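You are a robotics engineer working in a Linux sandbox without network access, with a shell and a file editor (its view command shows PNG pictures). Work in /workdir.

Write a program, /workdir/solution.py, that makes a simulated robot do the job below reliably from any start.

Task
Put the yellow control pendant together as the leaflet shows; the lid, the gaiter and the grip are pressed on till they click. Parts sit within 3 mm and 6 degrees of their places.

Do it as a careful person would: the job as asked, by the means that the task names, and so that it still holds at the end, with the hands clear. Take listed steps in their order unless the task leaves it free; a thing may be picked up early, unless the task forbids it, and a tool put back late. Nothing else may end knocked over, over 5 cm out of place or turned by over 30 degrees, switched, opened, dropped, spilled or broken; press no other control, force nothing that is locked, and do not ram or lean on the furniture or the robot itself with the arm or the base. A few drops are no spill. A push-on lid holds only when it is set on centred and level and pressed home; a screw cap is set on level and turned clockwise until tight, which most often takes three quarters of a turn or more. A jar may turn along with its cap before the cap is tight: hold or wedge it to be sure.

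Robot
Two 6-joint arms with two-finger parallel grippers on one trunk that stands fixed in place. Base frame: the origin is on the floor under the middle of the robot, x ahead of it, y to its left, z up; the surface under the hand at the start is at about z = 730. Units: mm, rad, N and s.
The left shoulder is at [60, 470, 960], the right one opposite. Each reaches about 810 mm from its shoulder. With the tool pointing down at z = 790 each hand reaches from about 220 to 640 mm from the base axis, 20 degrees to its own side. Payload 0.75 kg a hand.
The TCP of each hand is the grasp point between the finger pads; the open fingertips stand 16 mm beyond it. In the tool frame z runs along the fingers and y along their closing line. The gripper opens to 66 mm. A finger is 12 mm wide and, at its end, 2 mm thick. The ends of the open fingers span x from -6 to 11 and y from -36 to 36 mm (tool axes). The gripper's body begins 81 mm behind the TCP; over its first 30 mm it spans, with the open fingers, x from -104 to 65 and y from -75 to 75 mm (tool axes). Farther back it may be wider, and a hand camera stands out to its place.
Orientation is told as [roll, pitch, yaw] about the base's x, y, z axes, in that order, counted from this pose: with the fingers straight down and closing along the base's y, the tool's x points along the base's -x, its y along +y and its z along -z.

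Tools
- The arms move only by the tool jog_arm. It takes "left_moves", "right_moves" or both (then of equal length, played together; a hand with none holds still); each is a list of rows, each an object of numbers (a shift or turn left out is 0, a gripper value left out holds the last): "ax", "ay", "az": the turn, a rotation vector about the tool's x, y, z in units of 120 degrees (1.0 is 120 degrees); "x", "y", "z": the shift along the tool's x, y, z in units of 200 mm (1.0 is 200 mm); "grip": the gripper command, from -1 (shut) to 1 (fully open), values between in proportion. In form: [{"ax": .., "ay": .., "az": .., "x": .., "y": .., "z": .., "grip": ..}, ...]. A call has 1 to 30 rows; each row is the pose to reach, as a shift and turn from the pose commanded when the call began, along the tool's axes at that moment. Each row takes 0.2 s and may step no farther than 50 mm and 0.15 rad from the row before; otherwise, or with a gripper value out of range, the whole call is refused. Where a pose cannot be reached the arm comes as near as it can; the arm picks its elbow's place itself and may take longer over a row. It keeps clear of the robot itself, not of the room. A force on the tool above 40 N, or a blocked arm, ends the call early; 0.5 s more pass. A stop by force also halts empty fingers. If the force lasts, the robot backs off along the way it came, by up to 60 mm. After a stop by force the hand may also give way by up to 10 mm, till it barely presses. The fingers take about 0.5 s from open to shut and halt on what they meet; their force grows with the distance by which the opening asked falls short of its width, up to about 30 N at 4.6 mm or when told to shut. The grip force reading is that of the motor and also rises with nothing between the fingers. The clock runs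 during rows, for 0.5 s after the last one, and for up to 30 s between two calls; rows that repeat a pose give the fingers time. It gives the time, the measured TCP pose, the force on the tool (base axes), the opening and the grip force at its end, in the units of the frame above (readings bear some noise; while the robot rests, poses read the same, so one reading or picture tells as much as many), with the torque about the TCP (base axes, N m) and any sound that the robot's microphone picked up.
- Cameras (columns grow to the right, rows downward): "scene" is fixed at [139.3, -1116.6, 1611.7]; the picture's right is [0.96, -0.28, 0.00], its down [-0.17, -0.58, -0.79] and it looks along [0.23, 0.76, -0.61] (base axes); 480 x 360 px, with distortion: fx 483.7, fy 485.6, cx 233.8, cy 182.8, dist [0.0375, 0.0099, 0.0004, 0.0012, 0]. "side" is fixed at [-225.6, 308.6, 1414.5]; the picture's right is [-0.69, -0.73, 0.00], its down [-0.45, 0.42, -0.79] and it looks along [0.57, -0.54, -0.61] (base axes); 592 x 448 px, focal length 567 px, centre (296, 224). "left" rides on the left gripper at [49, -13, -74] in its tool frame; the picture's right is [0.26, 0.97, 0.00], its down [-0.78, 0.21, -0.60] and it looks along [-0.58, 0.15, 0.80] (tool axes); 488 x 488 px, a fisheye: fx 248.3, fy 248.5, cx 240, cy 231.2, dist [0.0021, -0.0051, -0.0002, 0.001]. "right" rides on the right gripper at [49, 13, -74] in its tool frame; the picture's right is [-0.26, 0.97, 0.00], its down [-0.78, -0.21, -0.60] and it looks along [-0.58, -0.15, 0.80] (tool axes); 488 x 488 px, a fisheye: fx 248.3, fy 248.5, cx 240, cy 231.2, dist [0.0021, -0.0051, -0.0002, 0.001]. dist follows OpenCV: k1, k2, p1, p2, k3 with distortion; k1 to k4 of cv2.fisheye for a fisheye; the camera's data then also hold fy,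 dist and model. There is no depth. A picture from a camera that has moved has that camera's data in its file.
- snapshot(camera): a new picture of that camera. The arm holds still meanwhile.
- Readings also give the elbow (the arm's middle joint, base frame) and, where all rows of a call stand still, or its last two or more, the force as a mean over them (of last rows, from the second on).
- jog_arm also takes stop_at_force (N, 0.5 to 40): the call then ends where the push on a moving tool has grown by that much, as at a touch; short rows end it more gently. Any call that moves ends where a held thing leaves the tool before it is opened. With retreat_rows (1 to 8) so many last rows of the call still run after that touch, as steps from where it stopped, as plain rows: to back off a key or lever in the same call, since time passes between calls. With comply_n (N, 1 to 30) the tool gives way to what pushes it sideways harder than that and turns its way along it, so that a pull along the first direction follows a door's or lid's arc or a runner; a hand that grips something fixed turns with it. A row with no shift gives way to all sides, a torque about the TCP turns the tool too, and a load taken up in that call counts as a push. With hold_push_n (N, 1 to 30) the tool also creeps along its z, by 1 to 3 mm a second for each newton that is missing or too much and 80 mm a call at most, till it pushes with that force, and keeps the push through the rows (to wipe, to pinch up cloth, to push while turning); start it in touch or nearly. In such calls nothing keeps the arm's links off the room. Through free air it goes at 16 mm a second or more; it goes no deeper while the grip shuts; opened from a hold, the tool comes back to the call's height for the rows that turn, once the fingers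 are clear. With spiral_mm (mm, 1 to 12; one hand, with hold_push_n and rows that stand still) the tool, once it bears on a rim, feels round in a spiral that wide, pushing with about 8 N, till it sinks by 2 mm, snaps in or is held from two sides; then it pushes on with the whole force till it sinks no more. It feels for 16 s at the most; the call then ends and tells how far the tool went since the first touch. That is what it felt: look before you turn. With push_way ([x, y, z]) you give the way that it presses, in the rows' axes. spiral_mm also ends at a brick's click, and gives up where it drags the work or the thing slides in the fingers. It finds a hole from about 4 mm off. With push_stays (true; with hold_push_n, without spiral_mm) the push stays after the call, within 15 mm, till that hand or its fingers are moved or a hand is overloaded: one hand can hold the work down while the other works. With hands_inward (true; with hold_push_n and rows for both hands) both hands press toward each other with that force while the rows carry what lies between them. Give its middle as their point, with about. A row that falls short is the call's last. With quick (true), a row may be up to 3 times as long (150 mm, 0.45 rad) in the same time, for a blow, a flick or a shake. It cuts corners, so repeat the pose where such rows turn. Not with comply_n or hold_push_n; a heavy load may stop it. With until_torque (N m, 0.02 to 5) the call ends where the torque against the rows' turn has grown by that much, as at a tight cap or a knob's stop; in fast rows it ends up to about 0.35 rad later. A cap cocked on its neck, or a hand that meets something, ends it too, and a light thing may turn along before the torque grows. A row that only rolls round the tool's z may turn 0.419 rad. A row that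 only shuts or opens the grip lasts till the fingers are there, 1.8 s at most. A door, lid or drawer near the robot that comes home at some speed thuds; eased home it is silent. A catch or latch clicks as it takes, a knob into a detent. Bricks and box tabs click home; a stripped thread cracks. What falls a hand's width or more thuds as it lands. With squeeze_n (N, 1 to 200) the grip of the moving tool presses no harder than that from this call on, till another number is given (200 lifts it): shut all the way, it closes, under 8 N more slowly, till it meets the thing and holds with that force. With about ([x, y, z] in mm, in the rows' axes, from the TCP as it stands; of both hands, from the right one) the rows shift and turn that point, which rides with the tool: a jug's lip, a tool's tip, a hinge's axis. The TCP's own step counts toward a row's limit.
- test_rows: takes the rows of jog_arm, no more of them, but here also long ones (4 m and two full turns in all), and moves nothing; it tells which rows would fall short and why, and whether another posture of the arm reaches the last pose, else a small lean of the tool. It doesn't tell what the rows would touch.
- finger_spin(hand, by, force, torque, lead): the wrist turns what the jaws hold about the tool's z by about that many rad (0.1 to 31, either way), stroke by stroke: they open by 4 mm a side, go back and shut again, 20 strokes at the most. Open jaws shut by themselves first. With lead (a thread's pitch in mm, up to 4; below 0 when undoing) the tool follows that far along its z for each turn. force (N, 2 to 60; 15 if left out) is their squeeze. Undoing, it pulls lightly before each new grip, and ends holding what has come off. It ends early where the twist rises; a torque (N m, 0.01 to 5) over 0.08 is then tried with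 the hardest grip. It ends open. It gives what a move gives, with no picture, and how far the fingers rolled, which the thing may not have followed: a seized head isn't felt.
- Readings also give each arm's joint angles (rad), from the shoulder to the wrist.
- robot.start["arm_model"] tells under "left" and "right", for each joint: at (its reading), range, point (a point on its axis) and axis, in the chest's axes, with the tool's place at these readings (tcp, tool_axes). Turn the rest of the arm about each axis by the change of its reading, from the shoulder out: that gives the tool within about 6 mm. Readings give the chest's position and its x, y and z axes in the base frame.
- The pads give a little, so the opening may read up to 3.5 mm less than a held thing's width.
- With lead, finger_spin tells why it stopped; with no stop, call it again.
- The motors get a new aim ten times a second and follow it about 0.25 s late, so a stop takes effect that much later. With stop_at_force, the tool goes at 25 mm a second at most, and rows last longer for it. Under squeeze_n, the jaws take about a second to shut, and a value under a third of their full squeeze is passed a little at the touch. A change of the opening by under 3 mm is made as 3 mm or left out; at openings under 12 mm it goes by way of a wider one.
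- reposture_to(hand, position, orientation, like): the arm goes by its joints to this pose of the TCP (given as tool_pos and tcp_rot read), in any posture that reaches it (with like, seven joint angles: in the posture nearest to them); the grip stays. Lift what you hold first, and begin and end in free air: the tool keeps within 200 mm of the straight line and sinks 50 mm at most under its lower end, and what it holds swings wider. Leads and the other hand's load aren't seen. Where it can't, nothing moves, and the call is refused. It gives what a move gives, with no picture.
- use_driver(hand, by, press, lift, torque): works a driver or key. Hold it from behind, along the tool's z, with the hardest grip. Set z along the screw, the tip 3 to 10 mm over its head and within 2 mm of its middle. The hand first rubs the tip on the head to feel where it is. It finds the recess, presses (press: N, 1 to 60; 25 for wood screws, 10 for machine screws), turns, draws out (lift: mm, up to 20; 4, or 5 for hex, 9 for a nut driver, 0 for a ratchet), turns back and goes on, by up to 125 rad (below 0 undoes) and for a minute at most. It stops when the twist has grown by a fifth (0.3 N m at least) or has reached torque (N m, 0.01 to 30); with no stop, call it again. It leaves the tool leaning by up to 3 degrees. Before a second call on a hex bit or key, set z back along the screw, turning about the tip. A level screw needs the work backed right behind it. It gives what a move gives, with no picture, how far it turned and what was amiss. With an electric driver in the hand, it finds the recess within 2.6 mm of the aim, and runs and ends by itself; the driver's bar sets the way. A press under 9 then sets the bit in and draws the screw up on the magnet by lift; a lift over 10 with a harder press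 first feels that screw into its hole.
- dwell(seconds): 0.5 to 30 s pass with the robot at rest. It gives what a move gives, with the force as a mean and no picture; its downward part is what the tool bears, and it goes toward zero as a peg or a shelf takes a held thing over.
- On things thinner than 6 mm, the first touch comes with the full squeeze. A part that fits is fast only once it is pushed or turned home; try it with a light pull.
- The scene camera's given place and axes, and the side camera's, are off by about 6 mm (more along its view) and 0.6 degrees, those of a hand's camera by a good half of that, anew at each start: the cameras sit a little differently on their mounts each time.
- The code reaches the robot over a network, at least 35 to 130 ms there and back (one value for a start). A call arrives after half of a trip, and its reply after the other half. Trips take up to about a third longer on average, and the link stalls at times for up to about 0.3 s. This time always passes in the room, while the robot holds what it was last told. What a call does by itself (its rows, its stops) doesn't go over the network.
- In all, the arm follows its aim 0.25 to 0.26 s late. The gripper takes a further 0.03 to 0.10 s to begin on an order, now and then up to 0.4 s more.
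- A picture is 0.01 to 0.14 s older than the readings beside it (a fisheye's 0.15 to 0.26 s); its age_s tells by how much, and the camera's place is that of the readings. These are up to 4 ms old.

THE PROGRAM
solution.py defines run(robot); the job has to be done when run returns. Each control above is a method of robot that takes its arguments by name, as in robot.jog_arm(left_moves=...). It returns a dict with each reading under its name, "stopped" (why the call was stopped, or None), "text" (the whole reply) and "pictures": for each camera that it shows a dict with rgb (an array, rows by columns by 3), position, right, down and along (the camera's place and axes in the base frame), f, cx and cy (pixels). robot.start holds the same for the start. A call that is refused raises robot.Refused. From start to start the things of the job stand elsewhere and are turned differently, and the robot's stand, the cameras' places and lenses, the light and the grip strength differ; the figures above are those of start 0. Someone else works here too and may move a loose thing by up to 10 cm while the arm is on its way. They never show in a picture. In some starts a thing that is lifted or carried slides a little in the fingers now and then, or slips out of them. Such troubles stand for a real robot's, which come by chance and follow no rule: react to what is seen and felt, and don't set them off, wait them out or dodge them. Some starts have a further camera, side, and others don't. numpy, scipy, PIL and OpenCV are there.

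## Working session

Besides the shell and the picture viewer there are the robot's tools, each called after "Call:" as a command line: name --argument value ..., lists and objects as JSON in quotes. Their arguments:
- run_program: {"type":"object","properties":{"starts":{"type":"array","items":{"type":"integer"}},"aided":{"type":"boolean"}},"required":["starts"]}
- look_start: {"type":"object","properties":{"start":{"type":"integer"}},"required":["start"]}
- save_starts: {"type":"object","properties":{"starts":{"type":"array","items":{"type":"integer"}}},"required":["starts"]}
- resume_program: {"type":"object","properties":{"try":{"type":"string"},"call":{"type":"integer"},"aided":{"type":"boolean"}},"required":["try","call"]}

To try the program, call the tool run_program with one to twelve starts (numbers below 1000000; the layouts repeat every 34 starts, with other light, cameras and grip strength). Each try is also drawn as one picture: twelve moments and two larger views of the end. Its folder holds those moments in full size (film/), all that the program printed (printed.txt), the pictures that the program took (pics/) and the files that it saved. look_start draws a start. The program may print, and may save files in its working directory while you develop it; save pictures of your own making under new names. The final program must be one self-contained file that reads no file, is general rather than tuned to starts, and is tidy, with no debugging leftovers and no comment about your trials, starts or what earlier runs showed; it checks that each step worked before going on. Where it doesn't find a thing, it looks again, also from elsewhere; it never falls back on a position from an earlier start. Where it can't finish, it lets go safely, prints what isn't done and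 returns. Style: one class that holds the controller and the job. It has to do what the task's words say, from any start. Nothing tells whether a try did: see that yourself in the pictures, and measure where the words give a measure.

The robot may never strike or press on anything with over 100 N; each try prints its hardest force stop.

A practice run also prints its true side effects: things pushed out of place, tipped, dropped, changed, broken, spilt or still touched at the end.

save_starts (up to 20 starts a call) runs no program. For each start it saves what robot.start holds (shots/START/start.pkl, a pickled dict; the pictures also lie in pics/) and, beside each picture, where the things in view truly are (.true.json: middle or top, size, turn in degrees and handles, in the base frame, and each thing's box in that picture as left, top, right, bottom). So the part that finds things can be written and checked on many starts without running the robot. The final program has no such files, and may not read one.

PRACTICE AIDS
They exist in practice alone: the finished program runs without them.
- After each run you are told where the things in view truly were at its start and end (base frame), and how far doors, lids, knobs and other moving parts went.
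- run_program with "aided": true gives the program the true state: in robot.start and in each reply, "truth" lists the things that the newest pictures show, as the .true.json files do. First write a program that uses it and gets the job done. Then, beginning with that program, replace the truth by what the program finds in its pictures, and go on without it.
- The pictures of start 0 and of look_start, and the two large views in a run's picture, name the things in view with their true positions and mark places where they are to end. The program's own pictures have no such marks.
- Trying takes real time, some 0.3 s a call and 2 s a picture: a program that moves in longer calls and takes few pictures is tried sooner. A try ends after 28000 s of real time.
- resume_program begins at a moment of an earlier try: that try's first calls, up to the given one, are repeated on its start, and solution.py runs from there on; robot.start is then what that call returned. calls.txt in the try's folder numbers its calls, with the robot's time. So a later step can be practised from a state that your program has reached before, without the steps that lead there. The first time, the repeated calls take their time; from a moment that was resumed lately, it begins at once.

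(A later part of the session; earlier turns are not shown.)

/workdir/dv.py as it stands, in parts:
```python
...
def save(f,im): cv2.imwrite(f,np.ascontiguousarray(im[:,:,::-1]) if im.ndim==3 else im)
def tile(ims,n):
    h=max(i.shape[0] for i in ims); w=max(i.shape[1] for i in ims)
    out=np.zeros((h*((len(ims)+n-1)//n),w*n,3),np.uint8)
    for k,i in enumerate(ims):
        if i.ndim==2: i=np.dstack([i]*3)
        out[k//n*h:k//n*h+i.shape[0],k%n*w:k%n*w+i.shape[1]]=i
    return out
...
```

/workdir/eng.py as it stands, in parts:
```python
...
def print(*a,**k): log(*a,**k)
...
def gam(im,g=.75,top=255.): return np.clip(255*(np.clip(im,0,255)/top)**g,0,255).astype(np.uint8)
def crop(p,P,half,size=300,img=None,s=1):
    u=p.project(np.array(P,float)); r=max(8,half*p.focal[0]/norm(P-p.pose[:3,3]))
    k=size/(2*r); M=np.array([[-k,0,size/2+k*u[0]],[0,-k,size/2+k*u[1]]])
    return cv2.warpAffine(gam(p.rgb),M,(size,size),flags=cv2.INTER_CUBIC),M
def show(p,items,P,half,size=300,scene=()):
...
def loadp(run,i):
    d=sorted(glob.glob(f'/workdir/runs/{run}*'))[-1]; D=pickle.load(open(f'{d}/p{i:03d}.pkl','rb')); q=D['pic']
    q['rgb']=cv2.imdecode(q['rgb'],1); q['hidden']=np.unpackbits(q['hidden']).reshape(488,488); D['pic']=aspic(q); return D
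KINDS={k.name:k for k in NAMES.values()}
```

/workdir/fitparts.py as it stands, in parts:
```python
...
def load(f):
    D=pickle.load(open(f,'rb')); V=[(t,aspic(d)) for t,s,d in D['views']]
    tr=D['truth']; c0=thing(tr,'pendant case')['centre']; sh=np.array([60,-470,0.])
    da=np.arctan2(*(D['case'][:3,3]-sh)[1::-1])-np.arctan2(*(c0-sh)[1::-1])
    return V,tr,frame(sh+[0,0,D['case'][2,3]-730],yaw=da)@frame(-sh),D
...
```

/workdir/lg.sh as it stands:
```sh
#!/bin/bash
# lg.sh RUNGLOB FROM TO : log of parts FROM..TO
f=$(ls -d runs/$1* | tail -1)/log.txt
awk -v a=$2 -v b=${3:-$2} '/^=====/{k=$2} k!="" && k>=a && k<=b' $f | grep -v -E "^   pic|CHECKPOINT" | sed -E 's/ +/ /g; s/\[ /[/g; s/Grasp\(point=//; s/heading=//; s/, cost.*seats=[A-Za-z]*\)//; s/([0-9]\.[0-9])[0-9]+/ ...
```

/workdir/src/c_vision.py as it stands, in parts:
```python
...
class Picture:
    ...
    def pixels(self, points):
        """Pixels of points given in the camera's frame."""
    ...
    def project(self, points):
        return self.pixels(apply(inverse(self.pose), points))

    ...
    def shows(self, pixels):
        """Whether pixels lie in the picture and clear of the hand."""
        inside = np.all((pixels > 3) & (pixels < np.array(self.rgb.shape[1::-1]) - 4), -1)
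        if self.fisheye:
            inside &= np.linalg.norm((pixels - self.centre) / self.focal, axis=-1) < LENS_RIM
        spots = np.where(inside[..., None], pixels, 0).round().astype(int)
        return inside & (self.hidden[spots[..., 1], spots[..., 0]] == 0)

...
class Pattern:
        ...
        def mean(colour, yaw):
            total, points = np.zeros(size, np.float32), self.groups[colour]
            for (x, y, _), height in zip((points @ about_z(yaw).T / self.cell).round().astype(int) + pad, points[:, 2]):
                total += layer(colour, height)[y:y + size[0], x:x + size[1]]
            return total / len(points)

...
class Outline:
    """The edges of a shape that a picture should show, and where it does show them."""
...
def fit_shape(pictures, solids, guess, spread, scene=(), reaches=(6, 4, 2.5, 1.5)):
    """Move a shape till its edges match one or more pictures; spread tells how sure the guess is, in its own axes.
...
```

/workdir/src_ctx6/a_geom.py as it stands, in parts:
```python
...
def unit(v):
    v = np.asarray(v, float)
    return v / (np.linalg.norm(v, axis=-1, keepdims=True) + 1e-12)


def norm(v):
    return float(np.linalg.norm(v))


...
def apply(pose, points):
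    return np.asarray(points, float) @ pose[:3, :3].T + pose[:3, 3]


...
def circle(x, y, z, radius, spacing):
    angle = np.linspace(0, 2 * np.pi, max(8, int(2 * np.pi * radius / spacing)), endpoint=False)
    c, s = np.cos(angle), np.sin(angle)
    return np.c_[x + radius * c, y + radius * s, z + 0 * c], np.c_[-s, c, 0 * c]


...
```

```bash
cd /workdir && for s in 113 114 116; do echo "#### $s"; ./lg.sh 033_start$s 6 6 | grep -E "SEAT|perch|wiggle|end|lined|TROUBLE|PLAN" | cut -c1-140| head -34; done
```

```text
#### 113
[675.5] PLAN gasket right 3.3 (70, 0, 0.5), -1.5, width=54 36.0 None
[739.5] lined up [0.3 -0.1 71.9] [-2.4 1.3 4.8]
[752.3] wiggle 1 [1.8 1.5 4.1] [2.1 0.5 2.8] 53.3
[759.7] wiggle 2 [-0.5 0.8 3.9] [-0.3 0.5 4.4] 53.3
[767.2] wiggle 3 [0.1 1.4 3.3] [-1.2 0. 3.6] 53.3
[774.7] wiggle 4 [0.1 1.3 2.6 ] [-1.9 -3. 3.8] 53.3
[782.2] wiggle 5 [0.2 2.3 2.5] [-2.2 -0.6 4.6] 53.3
[789.7] wiggle 6 [0.9 0.6 1.9 ] [-1.7 -2. 6.5] 53.3
[789.7] end [0.4 0.4 2.8]
[795.5] SEAT gasket 1 0.9 [-0.1 0.1 2.3 0.5 -8.9 5.1 ] 3.3 TRUE [-1. 0. 2.4] yaw 0 tilt 1 at [452.0, -187.0, 778.0]
[808.3] SEAT gasket 3 0.9 [-0.2 0.2 1.8 22.2 -12.6 2.2 ] 3.6 TRUE [-1. 0. 2.4] yaw 0 tilt 1 at [452.0, -187.0, 778.0]
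[808.3] TROUBLE the gasket lies askew TRUE [-1. 0. 2.4] yaw 0 tilt 1 at [452.0, -187.0, 778.0]
[808.3] PLAN gasket right 0.5 (0, 0, 0.5), 1.5, width=54 0 None
[849.8] wiggle 1 [2.8 4.0 3.9] [-2.9 -2.5 5. ] 53.6
[856.3] wiggle 2 [1.9 3.2 3.8] [-3.7 -2.6 4.3] 53.3
[863.8] wiggle 3 [2.9 2.3 4. ] [-1.7 -2.6 5. ] 53.3
[871.3] wiggle 4 [0.4 2.9 2.1] [-4.3 -2.6 6.1] 53.6
[877.7] wiggle 5 [0.4 2.3 1.7] [-4.2 -3.6 2.6] 53.3
[878.7] end [0.6 1.8 2.2]
[884.7] SEAT gasket 1 0.9 [-0.8 -0.0 1.5 5.9 -1.0 3.6] 2.0 TRUE [-2. 1. 2.4] yaw 0 tilt 1 at [453.0, -185.0, 778.0]
[898.1] SEAT gasket 3 0.9 [-1.0 0.2 1.6 18.4 -5.7 0.9] 2.8 TRUE [-2. 1. 2.4] yaw 0 tilt 1 at [453.0, -185.0, 778.0]
[898.1] TROUBLE the gasket lies askew TRUE [-2. 1. 2.4] yaw 0 tilt 1 at [453.0, -185.0, 778.0]
[898.1] PLAN gasket right 0.5 (0, 0, 0.5), 1.5, width=54 0 None
[932.0] wiggle 1 [0.5 -0.2 3.4 ] [-3.3 -1.3 0.5] 53.3
[942.7] wiggle 2 [0.5 1.6 1.8] [-1.4 -1.1 9.4] 53.6
[949.2] wiggle 3 [0.6 2.3 1.6 ] [-2.5 -2.1 8.1] 53.6
[955.6] wiggle 4 [0.5 2.7 1.6] [-2.3 -1.1 5.5] 53.3
[955.6] end [0.5 2.5 1.6]
[961.0] SEAT gasket 1 0.9 [0.7 -0.2 0.7 4.0 7.0 1.7] 1.7 TRUE [-0. 1. 0.4] yaw 0 tilt 0 at [453.0, -187.0, 776.0]
[974.8] SEAT gasket 3 0.9 [0.6 0.1 0.2 12.9 6.8 0.7] 1.4 TRUE [0. 1. 0.4] yaw 0 tilt 0 at [453.0, -187.0, 776.0]
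#### 114
[564.5] PLAN gasket left 1.8 (0, 0, 0.5), 1.5, width=54 10.0 [349.1 54.4]
[605.0] PLAN gasket right 0.8 (0, 0, 0.5), 1.5, width=54 10.0 None
[659.4] lined up [-0.3 0.0 72.3] [3.7 -6.6 0.8]
[673.5] wiggle 1 [-0.2 -0.4 4.0] [0.6 0. 6. ] 53.2
[679.9] wiggle 2 [-0.3 -1.3 2.2] [1. -0.4 1. ] 53.2
[688.3] wiggle 3 [-0.1 -1.1 1.9] [-0.3 -0.1 7.4] 53.2
[694.8] wiggle 4 [-0.1 -1.9 1.4] [0.2 -1.2 4.8] 53.2
[695.8] end [-0.0 -3.2 1.7]
[700.9] SEAT gasket 1 0.9 [2.2 -0.0 1.4 -12.5 14.7 0.1] 3.9 TRUE [3. 0. 2.4] yaw 0 tilt 1 at [420.0, -163.0, 778.0]
[714.2] SEAT gasket 3 0.9 [2.7 -0.1 1.7 -2.8 21.5 -0.2] 4.7 TRUE [3. 0. 2.4] yaw 0 tilt 1 at [420.0, -163.0, 778.0]
[714.2] TROUBLE the gasket lies askew TRUE [3. 0. 2.4] yaw 0 tilt 1 at [420.0, -163.0, 778.0]
[714.2] PLAN gasket right 0.5 (0, 0, 0.5), 1.5, width=54 0 None
[756.0] wiggle 1 [3.1 3.4 4.7] [-2.2 -3. 10.7] 53.6
[762.4] wiggle 2 [1.8 4.0 3.5] [-3.7 -2.5 5.7] 53.2
[768.8] wiggle 3 [3.6 4.7 3.2] [-2.2 -2.2 7.8] 53.6
[775.2] wiggle 4 [0.3 3.6 1.5] [-4.4 -4.3 4.1] 53.2
[776.2] end [0.4 4.5 1.3]
[781.2] SEAT gasket 1 0.9 [-2.4 0.3 1.4 -9.6 -3.7 1.5] 3.2 TRUE [-3. 0. 2.4] yaw 0 tilt 1 at [420.0, -157.0, 778.0]
[794.5] SEAT gasket 3 0.9 [-2.9 0.4 1.9 -6.1 -11.2 0.0] 4.3 TRUE [-3. 0. 2.4] yaw 0 tilt 1 at [420.0, -157.0, 778.0]
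[794.5] TROUBLE the gasket lies askew TRUE [-3. 0. 2.4] yaw 0 tilt 1 at [420.0, -157.0, 778.0]
[794.5] PLAN gasket right 0.5 (0, 0, 0.5), 1.5, width=54 0 None
[839.2] wiggle 1 [0.0 2.0 4.0] [0.4 -0.3 5.2] 53.6
[845.5] wiggle 2 [0.4 0.1 2.0] [-1.3 -0.6 3.4] 53.6
[853.0] wiggle 3 [-0.2 1.2 2.0] [-0.1 -0.3 2.9] 53.6
[860.3] wiggle 4 [0.4 1.6 2.1 ] [-1.4 -2.2 6.8] 53.6
[866.7] wiggle 5 [-0.0 1.1 1.7] [-1.7 -1.5 3.6] 53.6
[867.7] end [-0.0 1.1 1.8]
[872.7] SEAT gasket 1 0.9 [0.1 -0. -0.0 -6.2 7.8 0.8] 0.8 TRUE [0. 0. 0.4] yaw 0 tilt 0 at [420.0, -160.0, 776.0]
[885.7] SEAT gasket 3 0.9 [-0.0 -0.0 -0.1 2.7 4.2 0.0] 0.3 TRUE [0. 0. 0.4] yaw 0 tilt 0 at [420.0, -160.0, 776.0]
#### 116
[603.6] PLAN gasket right 3.6 (70, 0, 0.5), -1.5, width=54 36.0 None
[683.5] lined up [0.5 1.3 72.6] [-3.6 2.9 0.3]
[696.9] wiggle 1 [-0.0 1.3 4.4] [-0.2 -0.2 3.2] 53.4
[704.3] wiggle 2 [-0.0 0.8 1.9] [0.8 0.5 2. ] 53.4
[711.8] wiggle 3 [0.5 1.6 2.3] [0.3 -1.9 5. ] 53.4
[719.1] wiggle 4 [0.5 1.8 2.1] [1. -0.2 7.1] 53.4
[725.6] wiggle 5 [0.2 0.6 1.3] [-0.5 -0.7 4.2] 53.4
[726.6] end [0.5 0.7 2.8]
[732.1] SEAT gasket 1 0.9 [-1.9 0.2 1.9 0.7 -17.8 1.4] 4.1 TRUE [-2. 0. 2.4] yaw 0 tilt 1 at [470.0, -158.0, 778.0]
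[744.7] SEAT gasket 3 0.9 [-2.3 0.2 1.4 17.0 -14.6 -0.2] 4.0 TRUE [-2. 0. 2.4] yaw 0 tilt 1 at [470.0, -158.0, 778.0]
[744.7] TROUBLE the gasket lies askew TRUE [-2. 0. 2.4] yaw 0 tilt 1 at [470.0, -158.0, 778.0]
[744.7] PLAN gasket right 0.5 (0, 0, 0.5), 1.5, width=54 0 None
[805.3] wiggle 1 [1.3 0.4 2.1] [-0.8 -0.7 6.4] 53.4
[811.7] wiggle 2 [1.2 0.5 2.3] [-0.9 -0.8 3.7] 53.4
[819.1] wiggle 3 [0.3 1.8 2.1] [-2.1 -1.6 5.7] 53.4
[825.5] wiggle 4 [0.3 1.7 2.2 ] [-1.9 -1.4 3.7] 53.4
[832.9] wiggle 5 [0.4 1.2 1.9] [-1.8 -0.3 7.2] 53.4
[839.3] wiggle 6 [0.3 1.7 2.2] [-1.7 -1.6 3.6] 53.4
[846.7] wiggle 7 [0.2 0.8 1.9] [-3.3 -2. 5.6] 53.4
[847.7] end [0.3 0.8 2.0]
[853.2] SEAT gasket 1 0.9 [0.0 0.0 -0.4 4.1 -5.4 0.3] 0.2 TRUE [0. 0. 0.4] yaw 0 tilt 0 at [470.0, -160.0, 776.0]
[864.8] SEAT gasket 3 0.9 [0.0 0.0 -0.2 7.2 -0.9 -0.3] 0.0 TRUE [-0. -0. 0.4] yaw 0 tilt 0 at [470.0, -160.0, 776.0]
```

```bash
cd /workdir && for s in 113 114 116; do echo "#### $s"; ./lg.sh 033_start$s 8 8 | grep -v -E "step|travel" | cut -c1-140| head -22; done;  ./lg.sh 033_start116 10 10 | tail -32 | head -24
```

```text
#### 113
===== 8 gaiter cpu 95
[1049.3] PLAN gaiter right -0.2 (0, 0, 28.5), 0, width=14 0 None
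[1054.6] locate gaiter 0.9 0.9 [-1.9 0.1 0.0 -0.0 0.0 -68.2 ]
[1061.0] at grasp [-0.3 0.7 0.0] [0.4 0.2 1.1]
[1063.4] BAD GRASP 17.2
[1067.1] TROUBLE the fingers got no good hold of the gaiter TRUE [227. -117. -51.9] yaw 6 tilt 0 at [335.0, -450.0, 747.0]
[1067.1] PLAN gaiter right -0.2 (0, 0, 28.5), 0, width=14 10.0 None
[1070.3] locate gaiter 0.9 0.9 [-2.3 0.5 0.1 -0.0 0.0 -56.8]
[1079.3] at grasp [0.1 -0.8 0.4] [0.8 -0.2 1.6]
[1081.1] BAD GRASP 16.6
[1085.3] TROUBLE the fingers got no good hold of the gaiter TRUE [227. -119. -51.9] yaw 7 tilt 0 at [333.0, -450.0, 747.0]
[1085.3] PLAN gaiter right -0.2 (0, 0, 28.5), 0, width=14 10.0 None
 MOVED stick gaiter [333.0, -450.0, 747.0] -113.0 0 -> [331.0, -448.0, 747.0] -115.0 0
[1089.0] locate gaiter 0.9 0.9 [-1.5 1.5 0.1 0.5 -0.2 -64.5]
 WIDTH 561 right 40.8 -> 30.7 0.0 t 1091.4
[1097.6] at grasp [0.7 0.1 -0.0] [0.6 -0.2 1.4]
[1099.4] BAD GRASP 16.9
[1103.1] TROUBLE the fingers got no good hold of the gaiter TRUE [225. -121. -51.9] yaw 5 tilt 0 at [331.0, -448.0, 747.0]
[1103.1] PLAN gaiter right 0.0 (0, 0, 28.5), 0, width=14 19.0 None
[1106.5] locate gaiter 0.9 0.9 [0.2 -0.7 0.1 0.4 -0.1 64.7]
 WIDTH 571 right 32.5 -> 29.4 0.1 t 1109.5
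[1115.6] at grasp [0.3 0.6 -0.5 ] [0.6 -0.4 0.3]
#### 114
===== 8 gaiter cpu 69
[950.9] PLAN gaiter right -0.0 (0, 0, 28.5), 0, width=14 10.0 None
[959.1] locate gaiter 0.9 0.9 [0.1 0.3 -0.0 0.0 0.0 0.0]
[972.6] at grasp [-1.4 -0.5 -0.9] [-1.3 -1.1 0.1]
[974.4] BAD GRASP 16.7
[977.5] TROUBLE the fingers got no good hold of the gaiter TRUE [-122. 108. -51.9] yaw 3 tilt 0 at [528.0, -74.0, 747.0]
[977.5] PLAN gaiter right -0.0 (0, 0, 28.5), 0, width=14 10.0 None
[985.0] locate gaiter 0.9 0.9 [-0.2 1.1 -0.0 0.0 0.0 -26.9]
 WIDTH 544 right 38.0 -> 30.0 0.1 t 987.8
[996.2] at grasp [1.6 0.6 1.6] [0.1 1. 1.3]
[997.2] at grasp [0.7 0.1 -2.7 ] [-1.5 -1.6 0.6]
[999.4] closed 13.3 14.1 [-0.7 -0.2 -3.8] [-1.9 -1.9 1.7]
[1000.8] load 0.2 [0.4 -1.8 -29.7 -74.3 -9.6 7.4] 13.3
[1004.8] load 0.3 [-0.2 0.0 0.0 -0.1 3.7 -1.8] 13.3
[1004.8] locate case 0.7 0.7 [0.4 -0.1 -0.3 3.3 -1.8 2.1]
[1010.8] load 0.3 [-0.0 -0.0 0.0 -1.4 0.6 -0.2] 13.3
[1010.8] locate case 0.7 0.7 [-0.3 -0.3 0.3 2.0 -0.9 -0.8]
 WIDTH 562 right 13.3 -> 13.7 13.8 t 1022.0
[1026.8] lined up [0.1 -1.0 54.7] [1.5 5.3 0.7 ]
 WIDTH 565 right 13.7 -> 13.3 13.8 t 1028.0
[1028.0] down 40 [1.1 0.4 41.0] [0.3 -0.4 1.2] 13.3
[1029.2] down 32 [0.7 1.0 32.2] [0.4 0.6 0.8] 13.3
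#### 116
===== 8 gaiter cpu 85
[925.2] PLAN gaiter right -0.2 (0, 0, 28.5), 0, width=14 0 None
[930.5] locate gaiter 0.9 0.9 [-0.4 1.0 0.1 -0.0 0.1 -0.2]
[939.1] at grasp [0.4 0.4 -1.5] [-0.7 -0.5 0.8]
[940.9] BAD GRASP 16.7
[944.6] TROUBLE the fingers got no good hold of the gaiter TRUE [62. 105. -51.9] yaw -2 tilt 0 at [575.0, -258.0, 747.0]
[944.6] PLAN gaiter right -0.1 (0, 0, 28.5), 0, width=14 10.0 None
[950.4] locate gaiter 0.9 0.9 [0.4 1.0 0.1 -0.5 0.6 17.2]
[956.8] at grasp [-1.6 0.1 -1.1] [0.6 0.1 1.1]
[958.6] closed 12.6 15.7 [-1.3 0.8 -0.3] [0.4 0.2 3.6]
 WIDTH 509 right 12.6 -> 12.2 15.5 t 960.0
[960.0] load 0.9 [-0.1 -0.5 0.3 -0.9 2.0 0.7] 12.2
[968.3] load 0.9 [-0.0 -0.1 -0.1 -0.8 -0.9 -0.7] 12.2
[968.3] locate case 0.6 0.6 [-1. 0.3 0.2 5.8 -3.0 0.4]
[974.2] load 0.9 [0.0 -0.0 -0.0 0.9 -0.7 -0.3] 12.2
[974.2] locate case 0.6 0.6 [-0.4 0.2 -0.0 4.0 -0.5 -1.2]
[989.8] lined up [1.1 -0.2 54.6] [0.8 1.0 2.9]
[991.0] down 40 [0.9 -0.1 40.0] [0.6 -0.3 1.2] 12.2
[992.2] down 32 [-0.3 1.0 32.3] [0.6 0.1 1.8] 12.2
[993.2] down 26 [-0.1 1.4 26.5] [0.6 0.5 1.3] 12.2
[1011.2] press 12 [0.1 0. -1.3] [-0. -0.0 -0.0] [1.1 -1.4 15. ] 12.2
 SOUND 544 heard: snap
 print('=====',i,th.kind.name,'cpu %.0f'%time.process_time()); return fit(s,th)
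 ~~~^^^^^^
 File "/workdir/_all.py", line 1679, in fit
 self.insert(thing, plan)
 ~~~~~~~~~~~^^^^^^^^^^^^^
 File "/workdir/_all.py", line 1635, in insert
 self.line_up(arm)
 ~~~~~~~~~~~~^^^^^
 File "/workdir/_all.py", line 1571, in line_up
 self.correct(arm, arm.pose @ step(0.8 * error))
 ~~~~~~~~~~~~^^^^^^^^^^^^^^^^^^^^^^^^^^^^^^^^^^^
 File "/workdir/_all.py", line 1067, in correct
 return self.swing(arm, arm.forward(arm.aim + arm.solve(target) - arm.angles))
 ~~~~~~~~~~^^^^^^^^^^^^^^^^^^^^^^^^^^^^^^^^^^^^^^^^^^^^^^^^^^^^^^^^^^^^
 File "/workdir/_all.py", line 1049, in swing
 return self.jog(arm, [away(s) for s in shares], **options)
 ~~~~~~~~^^^^^^^^^^^^^^^^^^^^^^^^^^^^^^^^^^^^^^^^^^^
 File "/workdir/_all.py", line 986, in jog
 self.reply = self.robot.jog_arm(**{arm.side + "_moves": rows}, **options)
 ~~~~~~~~~~~~~~~~~~^^^^^^^^^^^^^^^^^^^^^^^^^^^^^^^^^^^^^^^^^^
 File "/workdir/eng.py", line 179, in h
 r=g(**k)
 File "/workdir/eng.py", line 100, in g
 s.n+=1; r=f(**k)
```

```bash
cd /workdir && ./lg.sh 033_start116 10 10 | head -12; ./lg.sh 033_start114 8 8 | tail -n +38 | grep -v "step\|find\|travel" | head -14;  ./lg.sh 033_start112 5 5 | grep -v step | head -14; grep -E "^   pic|BAD GRASP|load 0.2" runs/033_start114/log.txt | grep -B1 -E "BAD|load" | tail -5;  grep -E "^   pic|===== 10" runs/033_start116/log.txt | tail -5; grep -E "^   pic|BAD GRASP" runs/033_start113/log.txt | grep -B1 BAD | head -2
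```

```text
===== 10 grip cpu 95
[1082.0] PLAN grip right 1.1 (0, 0, 7.5), 0, width=25 31.0 None
[1082.0] travel right [588.9 -57.2 798.8] 2 30.0
[1093.5] locate grip 0.8 0.8 [-0.8 -0.2 -0.3 -0.1 -0.2 81.2]
[1109.7] at grasp [-0.1 -0.4 -0.4] [-4.6 -2.8 1. ]
[1111.7] closed 21.8 18.4 [0.5 0.7 -0.0] [-2.2 -1.6 1. ]
[1113.1] load 0.7 [0.1 -6.2 0.5 -391.7 -3.5 -3.6 ] 21.8
[1113.1] travel right [468.9 -196.1 873.5] 2 26.8
[1119.8] load 0.8 [-0.0 -0.2 -0.1 -6.9 0.7 0.3] 21.8
[1119.8] locate case 0.6 0.6 [-1.6 0.3 -0.0 -1.3 0.0 -4.3]
 WIDTH 604 right 21.8 -> 23.5 18.0 t 1122.9
[1126.3] load 0.7 [-0.1 3.4 1.3 201.3 15.6 9.1] 23.5
 STOP 577 stopped in row 2 (right hand): the held thing left the tool; the commanded pose is now the measured one
 WIDTH 577 right 13.3 -> 0.0 21.5 t 1040.5
[1040.5] SLIP gaiter [414.3 -207.7 858.6]
[1040.5] TROUBLE the gaiter slipped out of the fingers TRUE [2. 1. 84.1] yaw -4 tilt 5 at [421.0, -198.0, 883.0]
 MOVED stick gaiter [421.0, -198.0, 883.0] -4.0 5 -> [420.0, -195.0, 801.0] -107.0 0
[1097.5] TROUBLE the gaiter was not found TRUE [-1. 0. 2.1] yaw -2 tilt 0 at [420.0, -195.0, 801.0]
[1154.8] TROUBLE the gaiter was not found TRUE [-1. 0. 2.1] yaw -2 tilt 0 at [420.0, -195.0, 801.0]
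Stopped: the fingers got no good hold of the gaiter, the gaiter slipped out of the fingers, the gaiter was not found. Not fitted: gaiter, collar, grip
===== 5 keypad cpu 32
[454.8] PLAN keypad right -0.3 (12, 0, 15.5), -1.5, width=16 0 None
[454.8] travel right [561.4 -376.5 797.9] 2 20.3
[458.6] locate keypad 0.6 0.6 [0.1 -0.1 -0.0 -0.6 -0.5 0.8]
[467.2] at grasp [0.1 -0.6 -0.2] [-0.3 -0.4 1.2]
[469.2] closed 14.4 15.5 [-0.3 -0.3 -1.6] [0.2 -0.3 2.3]
[470.6] load 0.6 [-1.1 -0.0 -0.0 3.4 20.2 14.7] 14.4
[470.6] travel right [496.1 -111.1 870.8] 2 27.6
[475.4] load 0.6 [0.4 -0.4 -0.3 2.1 -28.3 33.9] 14.4
[475.4] locate case 0.7 0.7 [3. -2.8 -4.5 -6.2 1.2 -1.0]
[486.0] load 0.2 None 14.4
[486.0] locate case 0.6 0.6 [-2.2 2.8 3.9 7.0 0.5 -0.6]
[486.0] TROUBLE the keypad has slid too far in the fingers TRUE [3.8 -1. 6.3] yaw 0 tilt 1 at [494.0, -107.0, 780.0]
[486.0] travel right [337.6 -33.0 784.6] 3 26.0
   pic 111 call 530
[974.4] BAD GRASP 16.7
--
   pic 113 call 552
[1000.8] load 0.258 [  0.48  -1.82 -29.74 -74.35  -9.63   7.47] 13.3
===== 10 grip cpu 95
   pic 114 call 590
   pic 115 call 601
   pic 116 call 603
   pic 117 call 607
   pic 120 call 540
[1063.4] BAD GRASP 17.2
```

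```bash
cd /workdir && cat > hv.py <<'EOF'
# hv.py half size run:pic... : raw crop round the fingertips, bright; with the load at its believed pose
from eng import *
import sys
half=float(sys.argv[1]); size=int(sys.argv[2]); ims=[]
for a in sys.argv[3:]:
    raw=a.endswith('r'); run,i=a.rstrip('r').split(':'); D=loadp(run,int(i)); p=D['pic']
    kind=KINDS[D['load'][0]]; T=D['tool']@D['load'][1]; P=apply(T,[0,0,kind.height/2])
    im=crop(p,P,half,size)[0] if raw else show(p,[(kind.solids,T)],P,half,size)
    if raw: im=gam(im,.7,220)
    cv2.putText(im,a[-8:],(4,16),0,.5,(255,255,0),1); ims.append(im)
dv.save('v/a.png',dv.tile(ims,min(len(ims),max(1,1400//size))))
EOF
python hv.py 30 345 033_start114:113r 033_start114:113 033_start116:115r 033_start116:115
```

```text
(no output)
```

View /workdir/v/a.png

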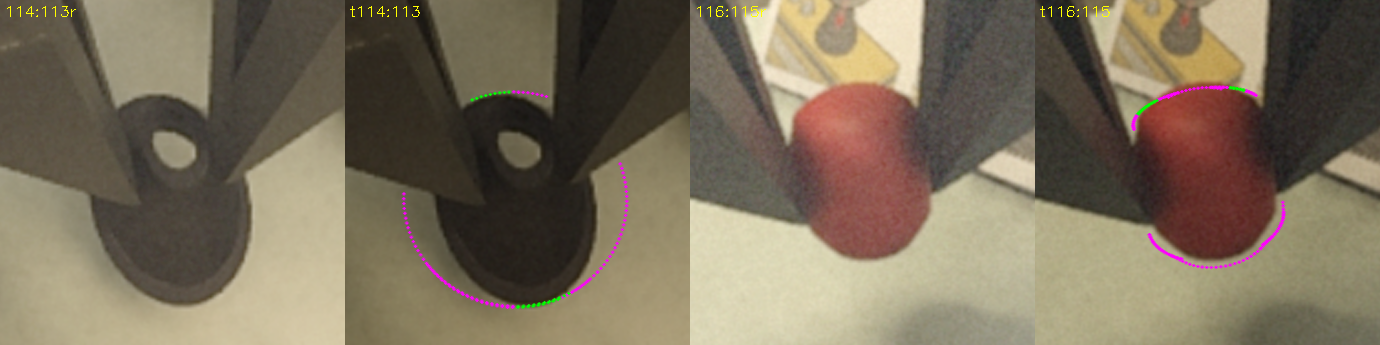

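```bash
cd /workdir && cat > t22.py <<'EOF'
from eng import *
import sys
# views of the gaiter from low angles
c=[]
for run in ['033_start113','033_start114','033_start116','033_start117','033_start112']:
    n=len(glob.glob(f'runs/{run}/p*.pkl'))
    for i in range(15,n+1):
        D=pickle.load(open(f'runs/{run}/p{i:03d}.pkl','rb'))
        T=[T for k,T in D['things'] if k=='gaiter']
        if not T or T[0] is None: continue
        v=D['pic']['pose'][:3,3]-apply(T[0],[0,0,25]); el=np.degrees(np.arcsin(v[2]/norm(v)))
        ang=np.degrees(np.arccos(-unit(v)@D['pic']['pose'][:3,2]))
        if norm(v)<150 and ang<45: c.append((el,norm(v),run,i,T[0]))
c.sort(key=lambda x:x[0]+x[1]/4); ims=[]
for el,d,run,i,T in c[:12]:
    p=loadp(run,i)['pic']; P=apply(T,[0,0,18])
    if not p.shows(p.project(apply(T,GAITER.points))).mean()>.9: continue
    T2,ag,_=fit_shape(p,GAITER.solids,T,ON_TABLE,reaches=NEAR)
    im,M=crop(p,P,28,345); im=gam(im,.8,150)
    o=Outline(p,GAITER.solids,T2)
    for u in o.pixels@M[:,:2].T+M[:,2]: cv2.circle(im,(int(u[0]),int(u[1])),1,(0,255,0),-1)
    cv2.putText(im,'%.0f %.0f %.2f'%(el,d,ag),(4,16),0,.5,(255,0,0),1); ims.append(im)
dv.save('v/a.png',dv.tile(ims[:4],4))
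EOF
python t22.py; python - <<'EOF'
import json,glob
f=glob.glob('/workdir/start0/pics/*.true.json') or glob.glob('/workdir/shots/*/pics/*.true.json')
for t in json.load(open(f[0])) if isinstance(json.load(open(f[0])),list) else json.load(open(f[0]))['things']:
    print(t['name'],t.get('size'),t.get('foot_top_z'))
EOF
```

```text
pendant case [220.0, 96.0, 48.0] [730.0, 778.0]
slot grommet [15.0, 24.0, 18.0] [730.0, 748.0]
damper ring [16.0, 16.0, 12.0] [730.0, 742.0]
slot grommet [15.0, 24.0, 18.0] [730.0, 748.0]
damper ring [16.0, 16.0, 12.0] [730.0, 742.0]
joystick board [142.0, 36.0, 75.0] [730.0, 829.0]
rubber keypad [46.0, 26.0, 28.0] [730.0, 758.0]
lid gasket [186.0, 54.0, 4.0] [742.0, 746.0]
clamp collar [51.0, 51.0, 9.0] [730.0, 739.0]
pendant lid [186.0, 54.0, 16.0] [730.0, 746.0]
stick gaiter [44.0, 44.0, 34.0] [730.0, 764.0]
stick grip [25.0, 25.0, 27.0] [730.0, 757.0]
wooden board rest [94.0, 150.0, 12.0] [730.0, 742.0]
pendant leaflet [420.0, 193.0, 265.0] [730.0, 995.0]
```

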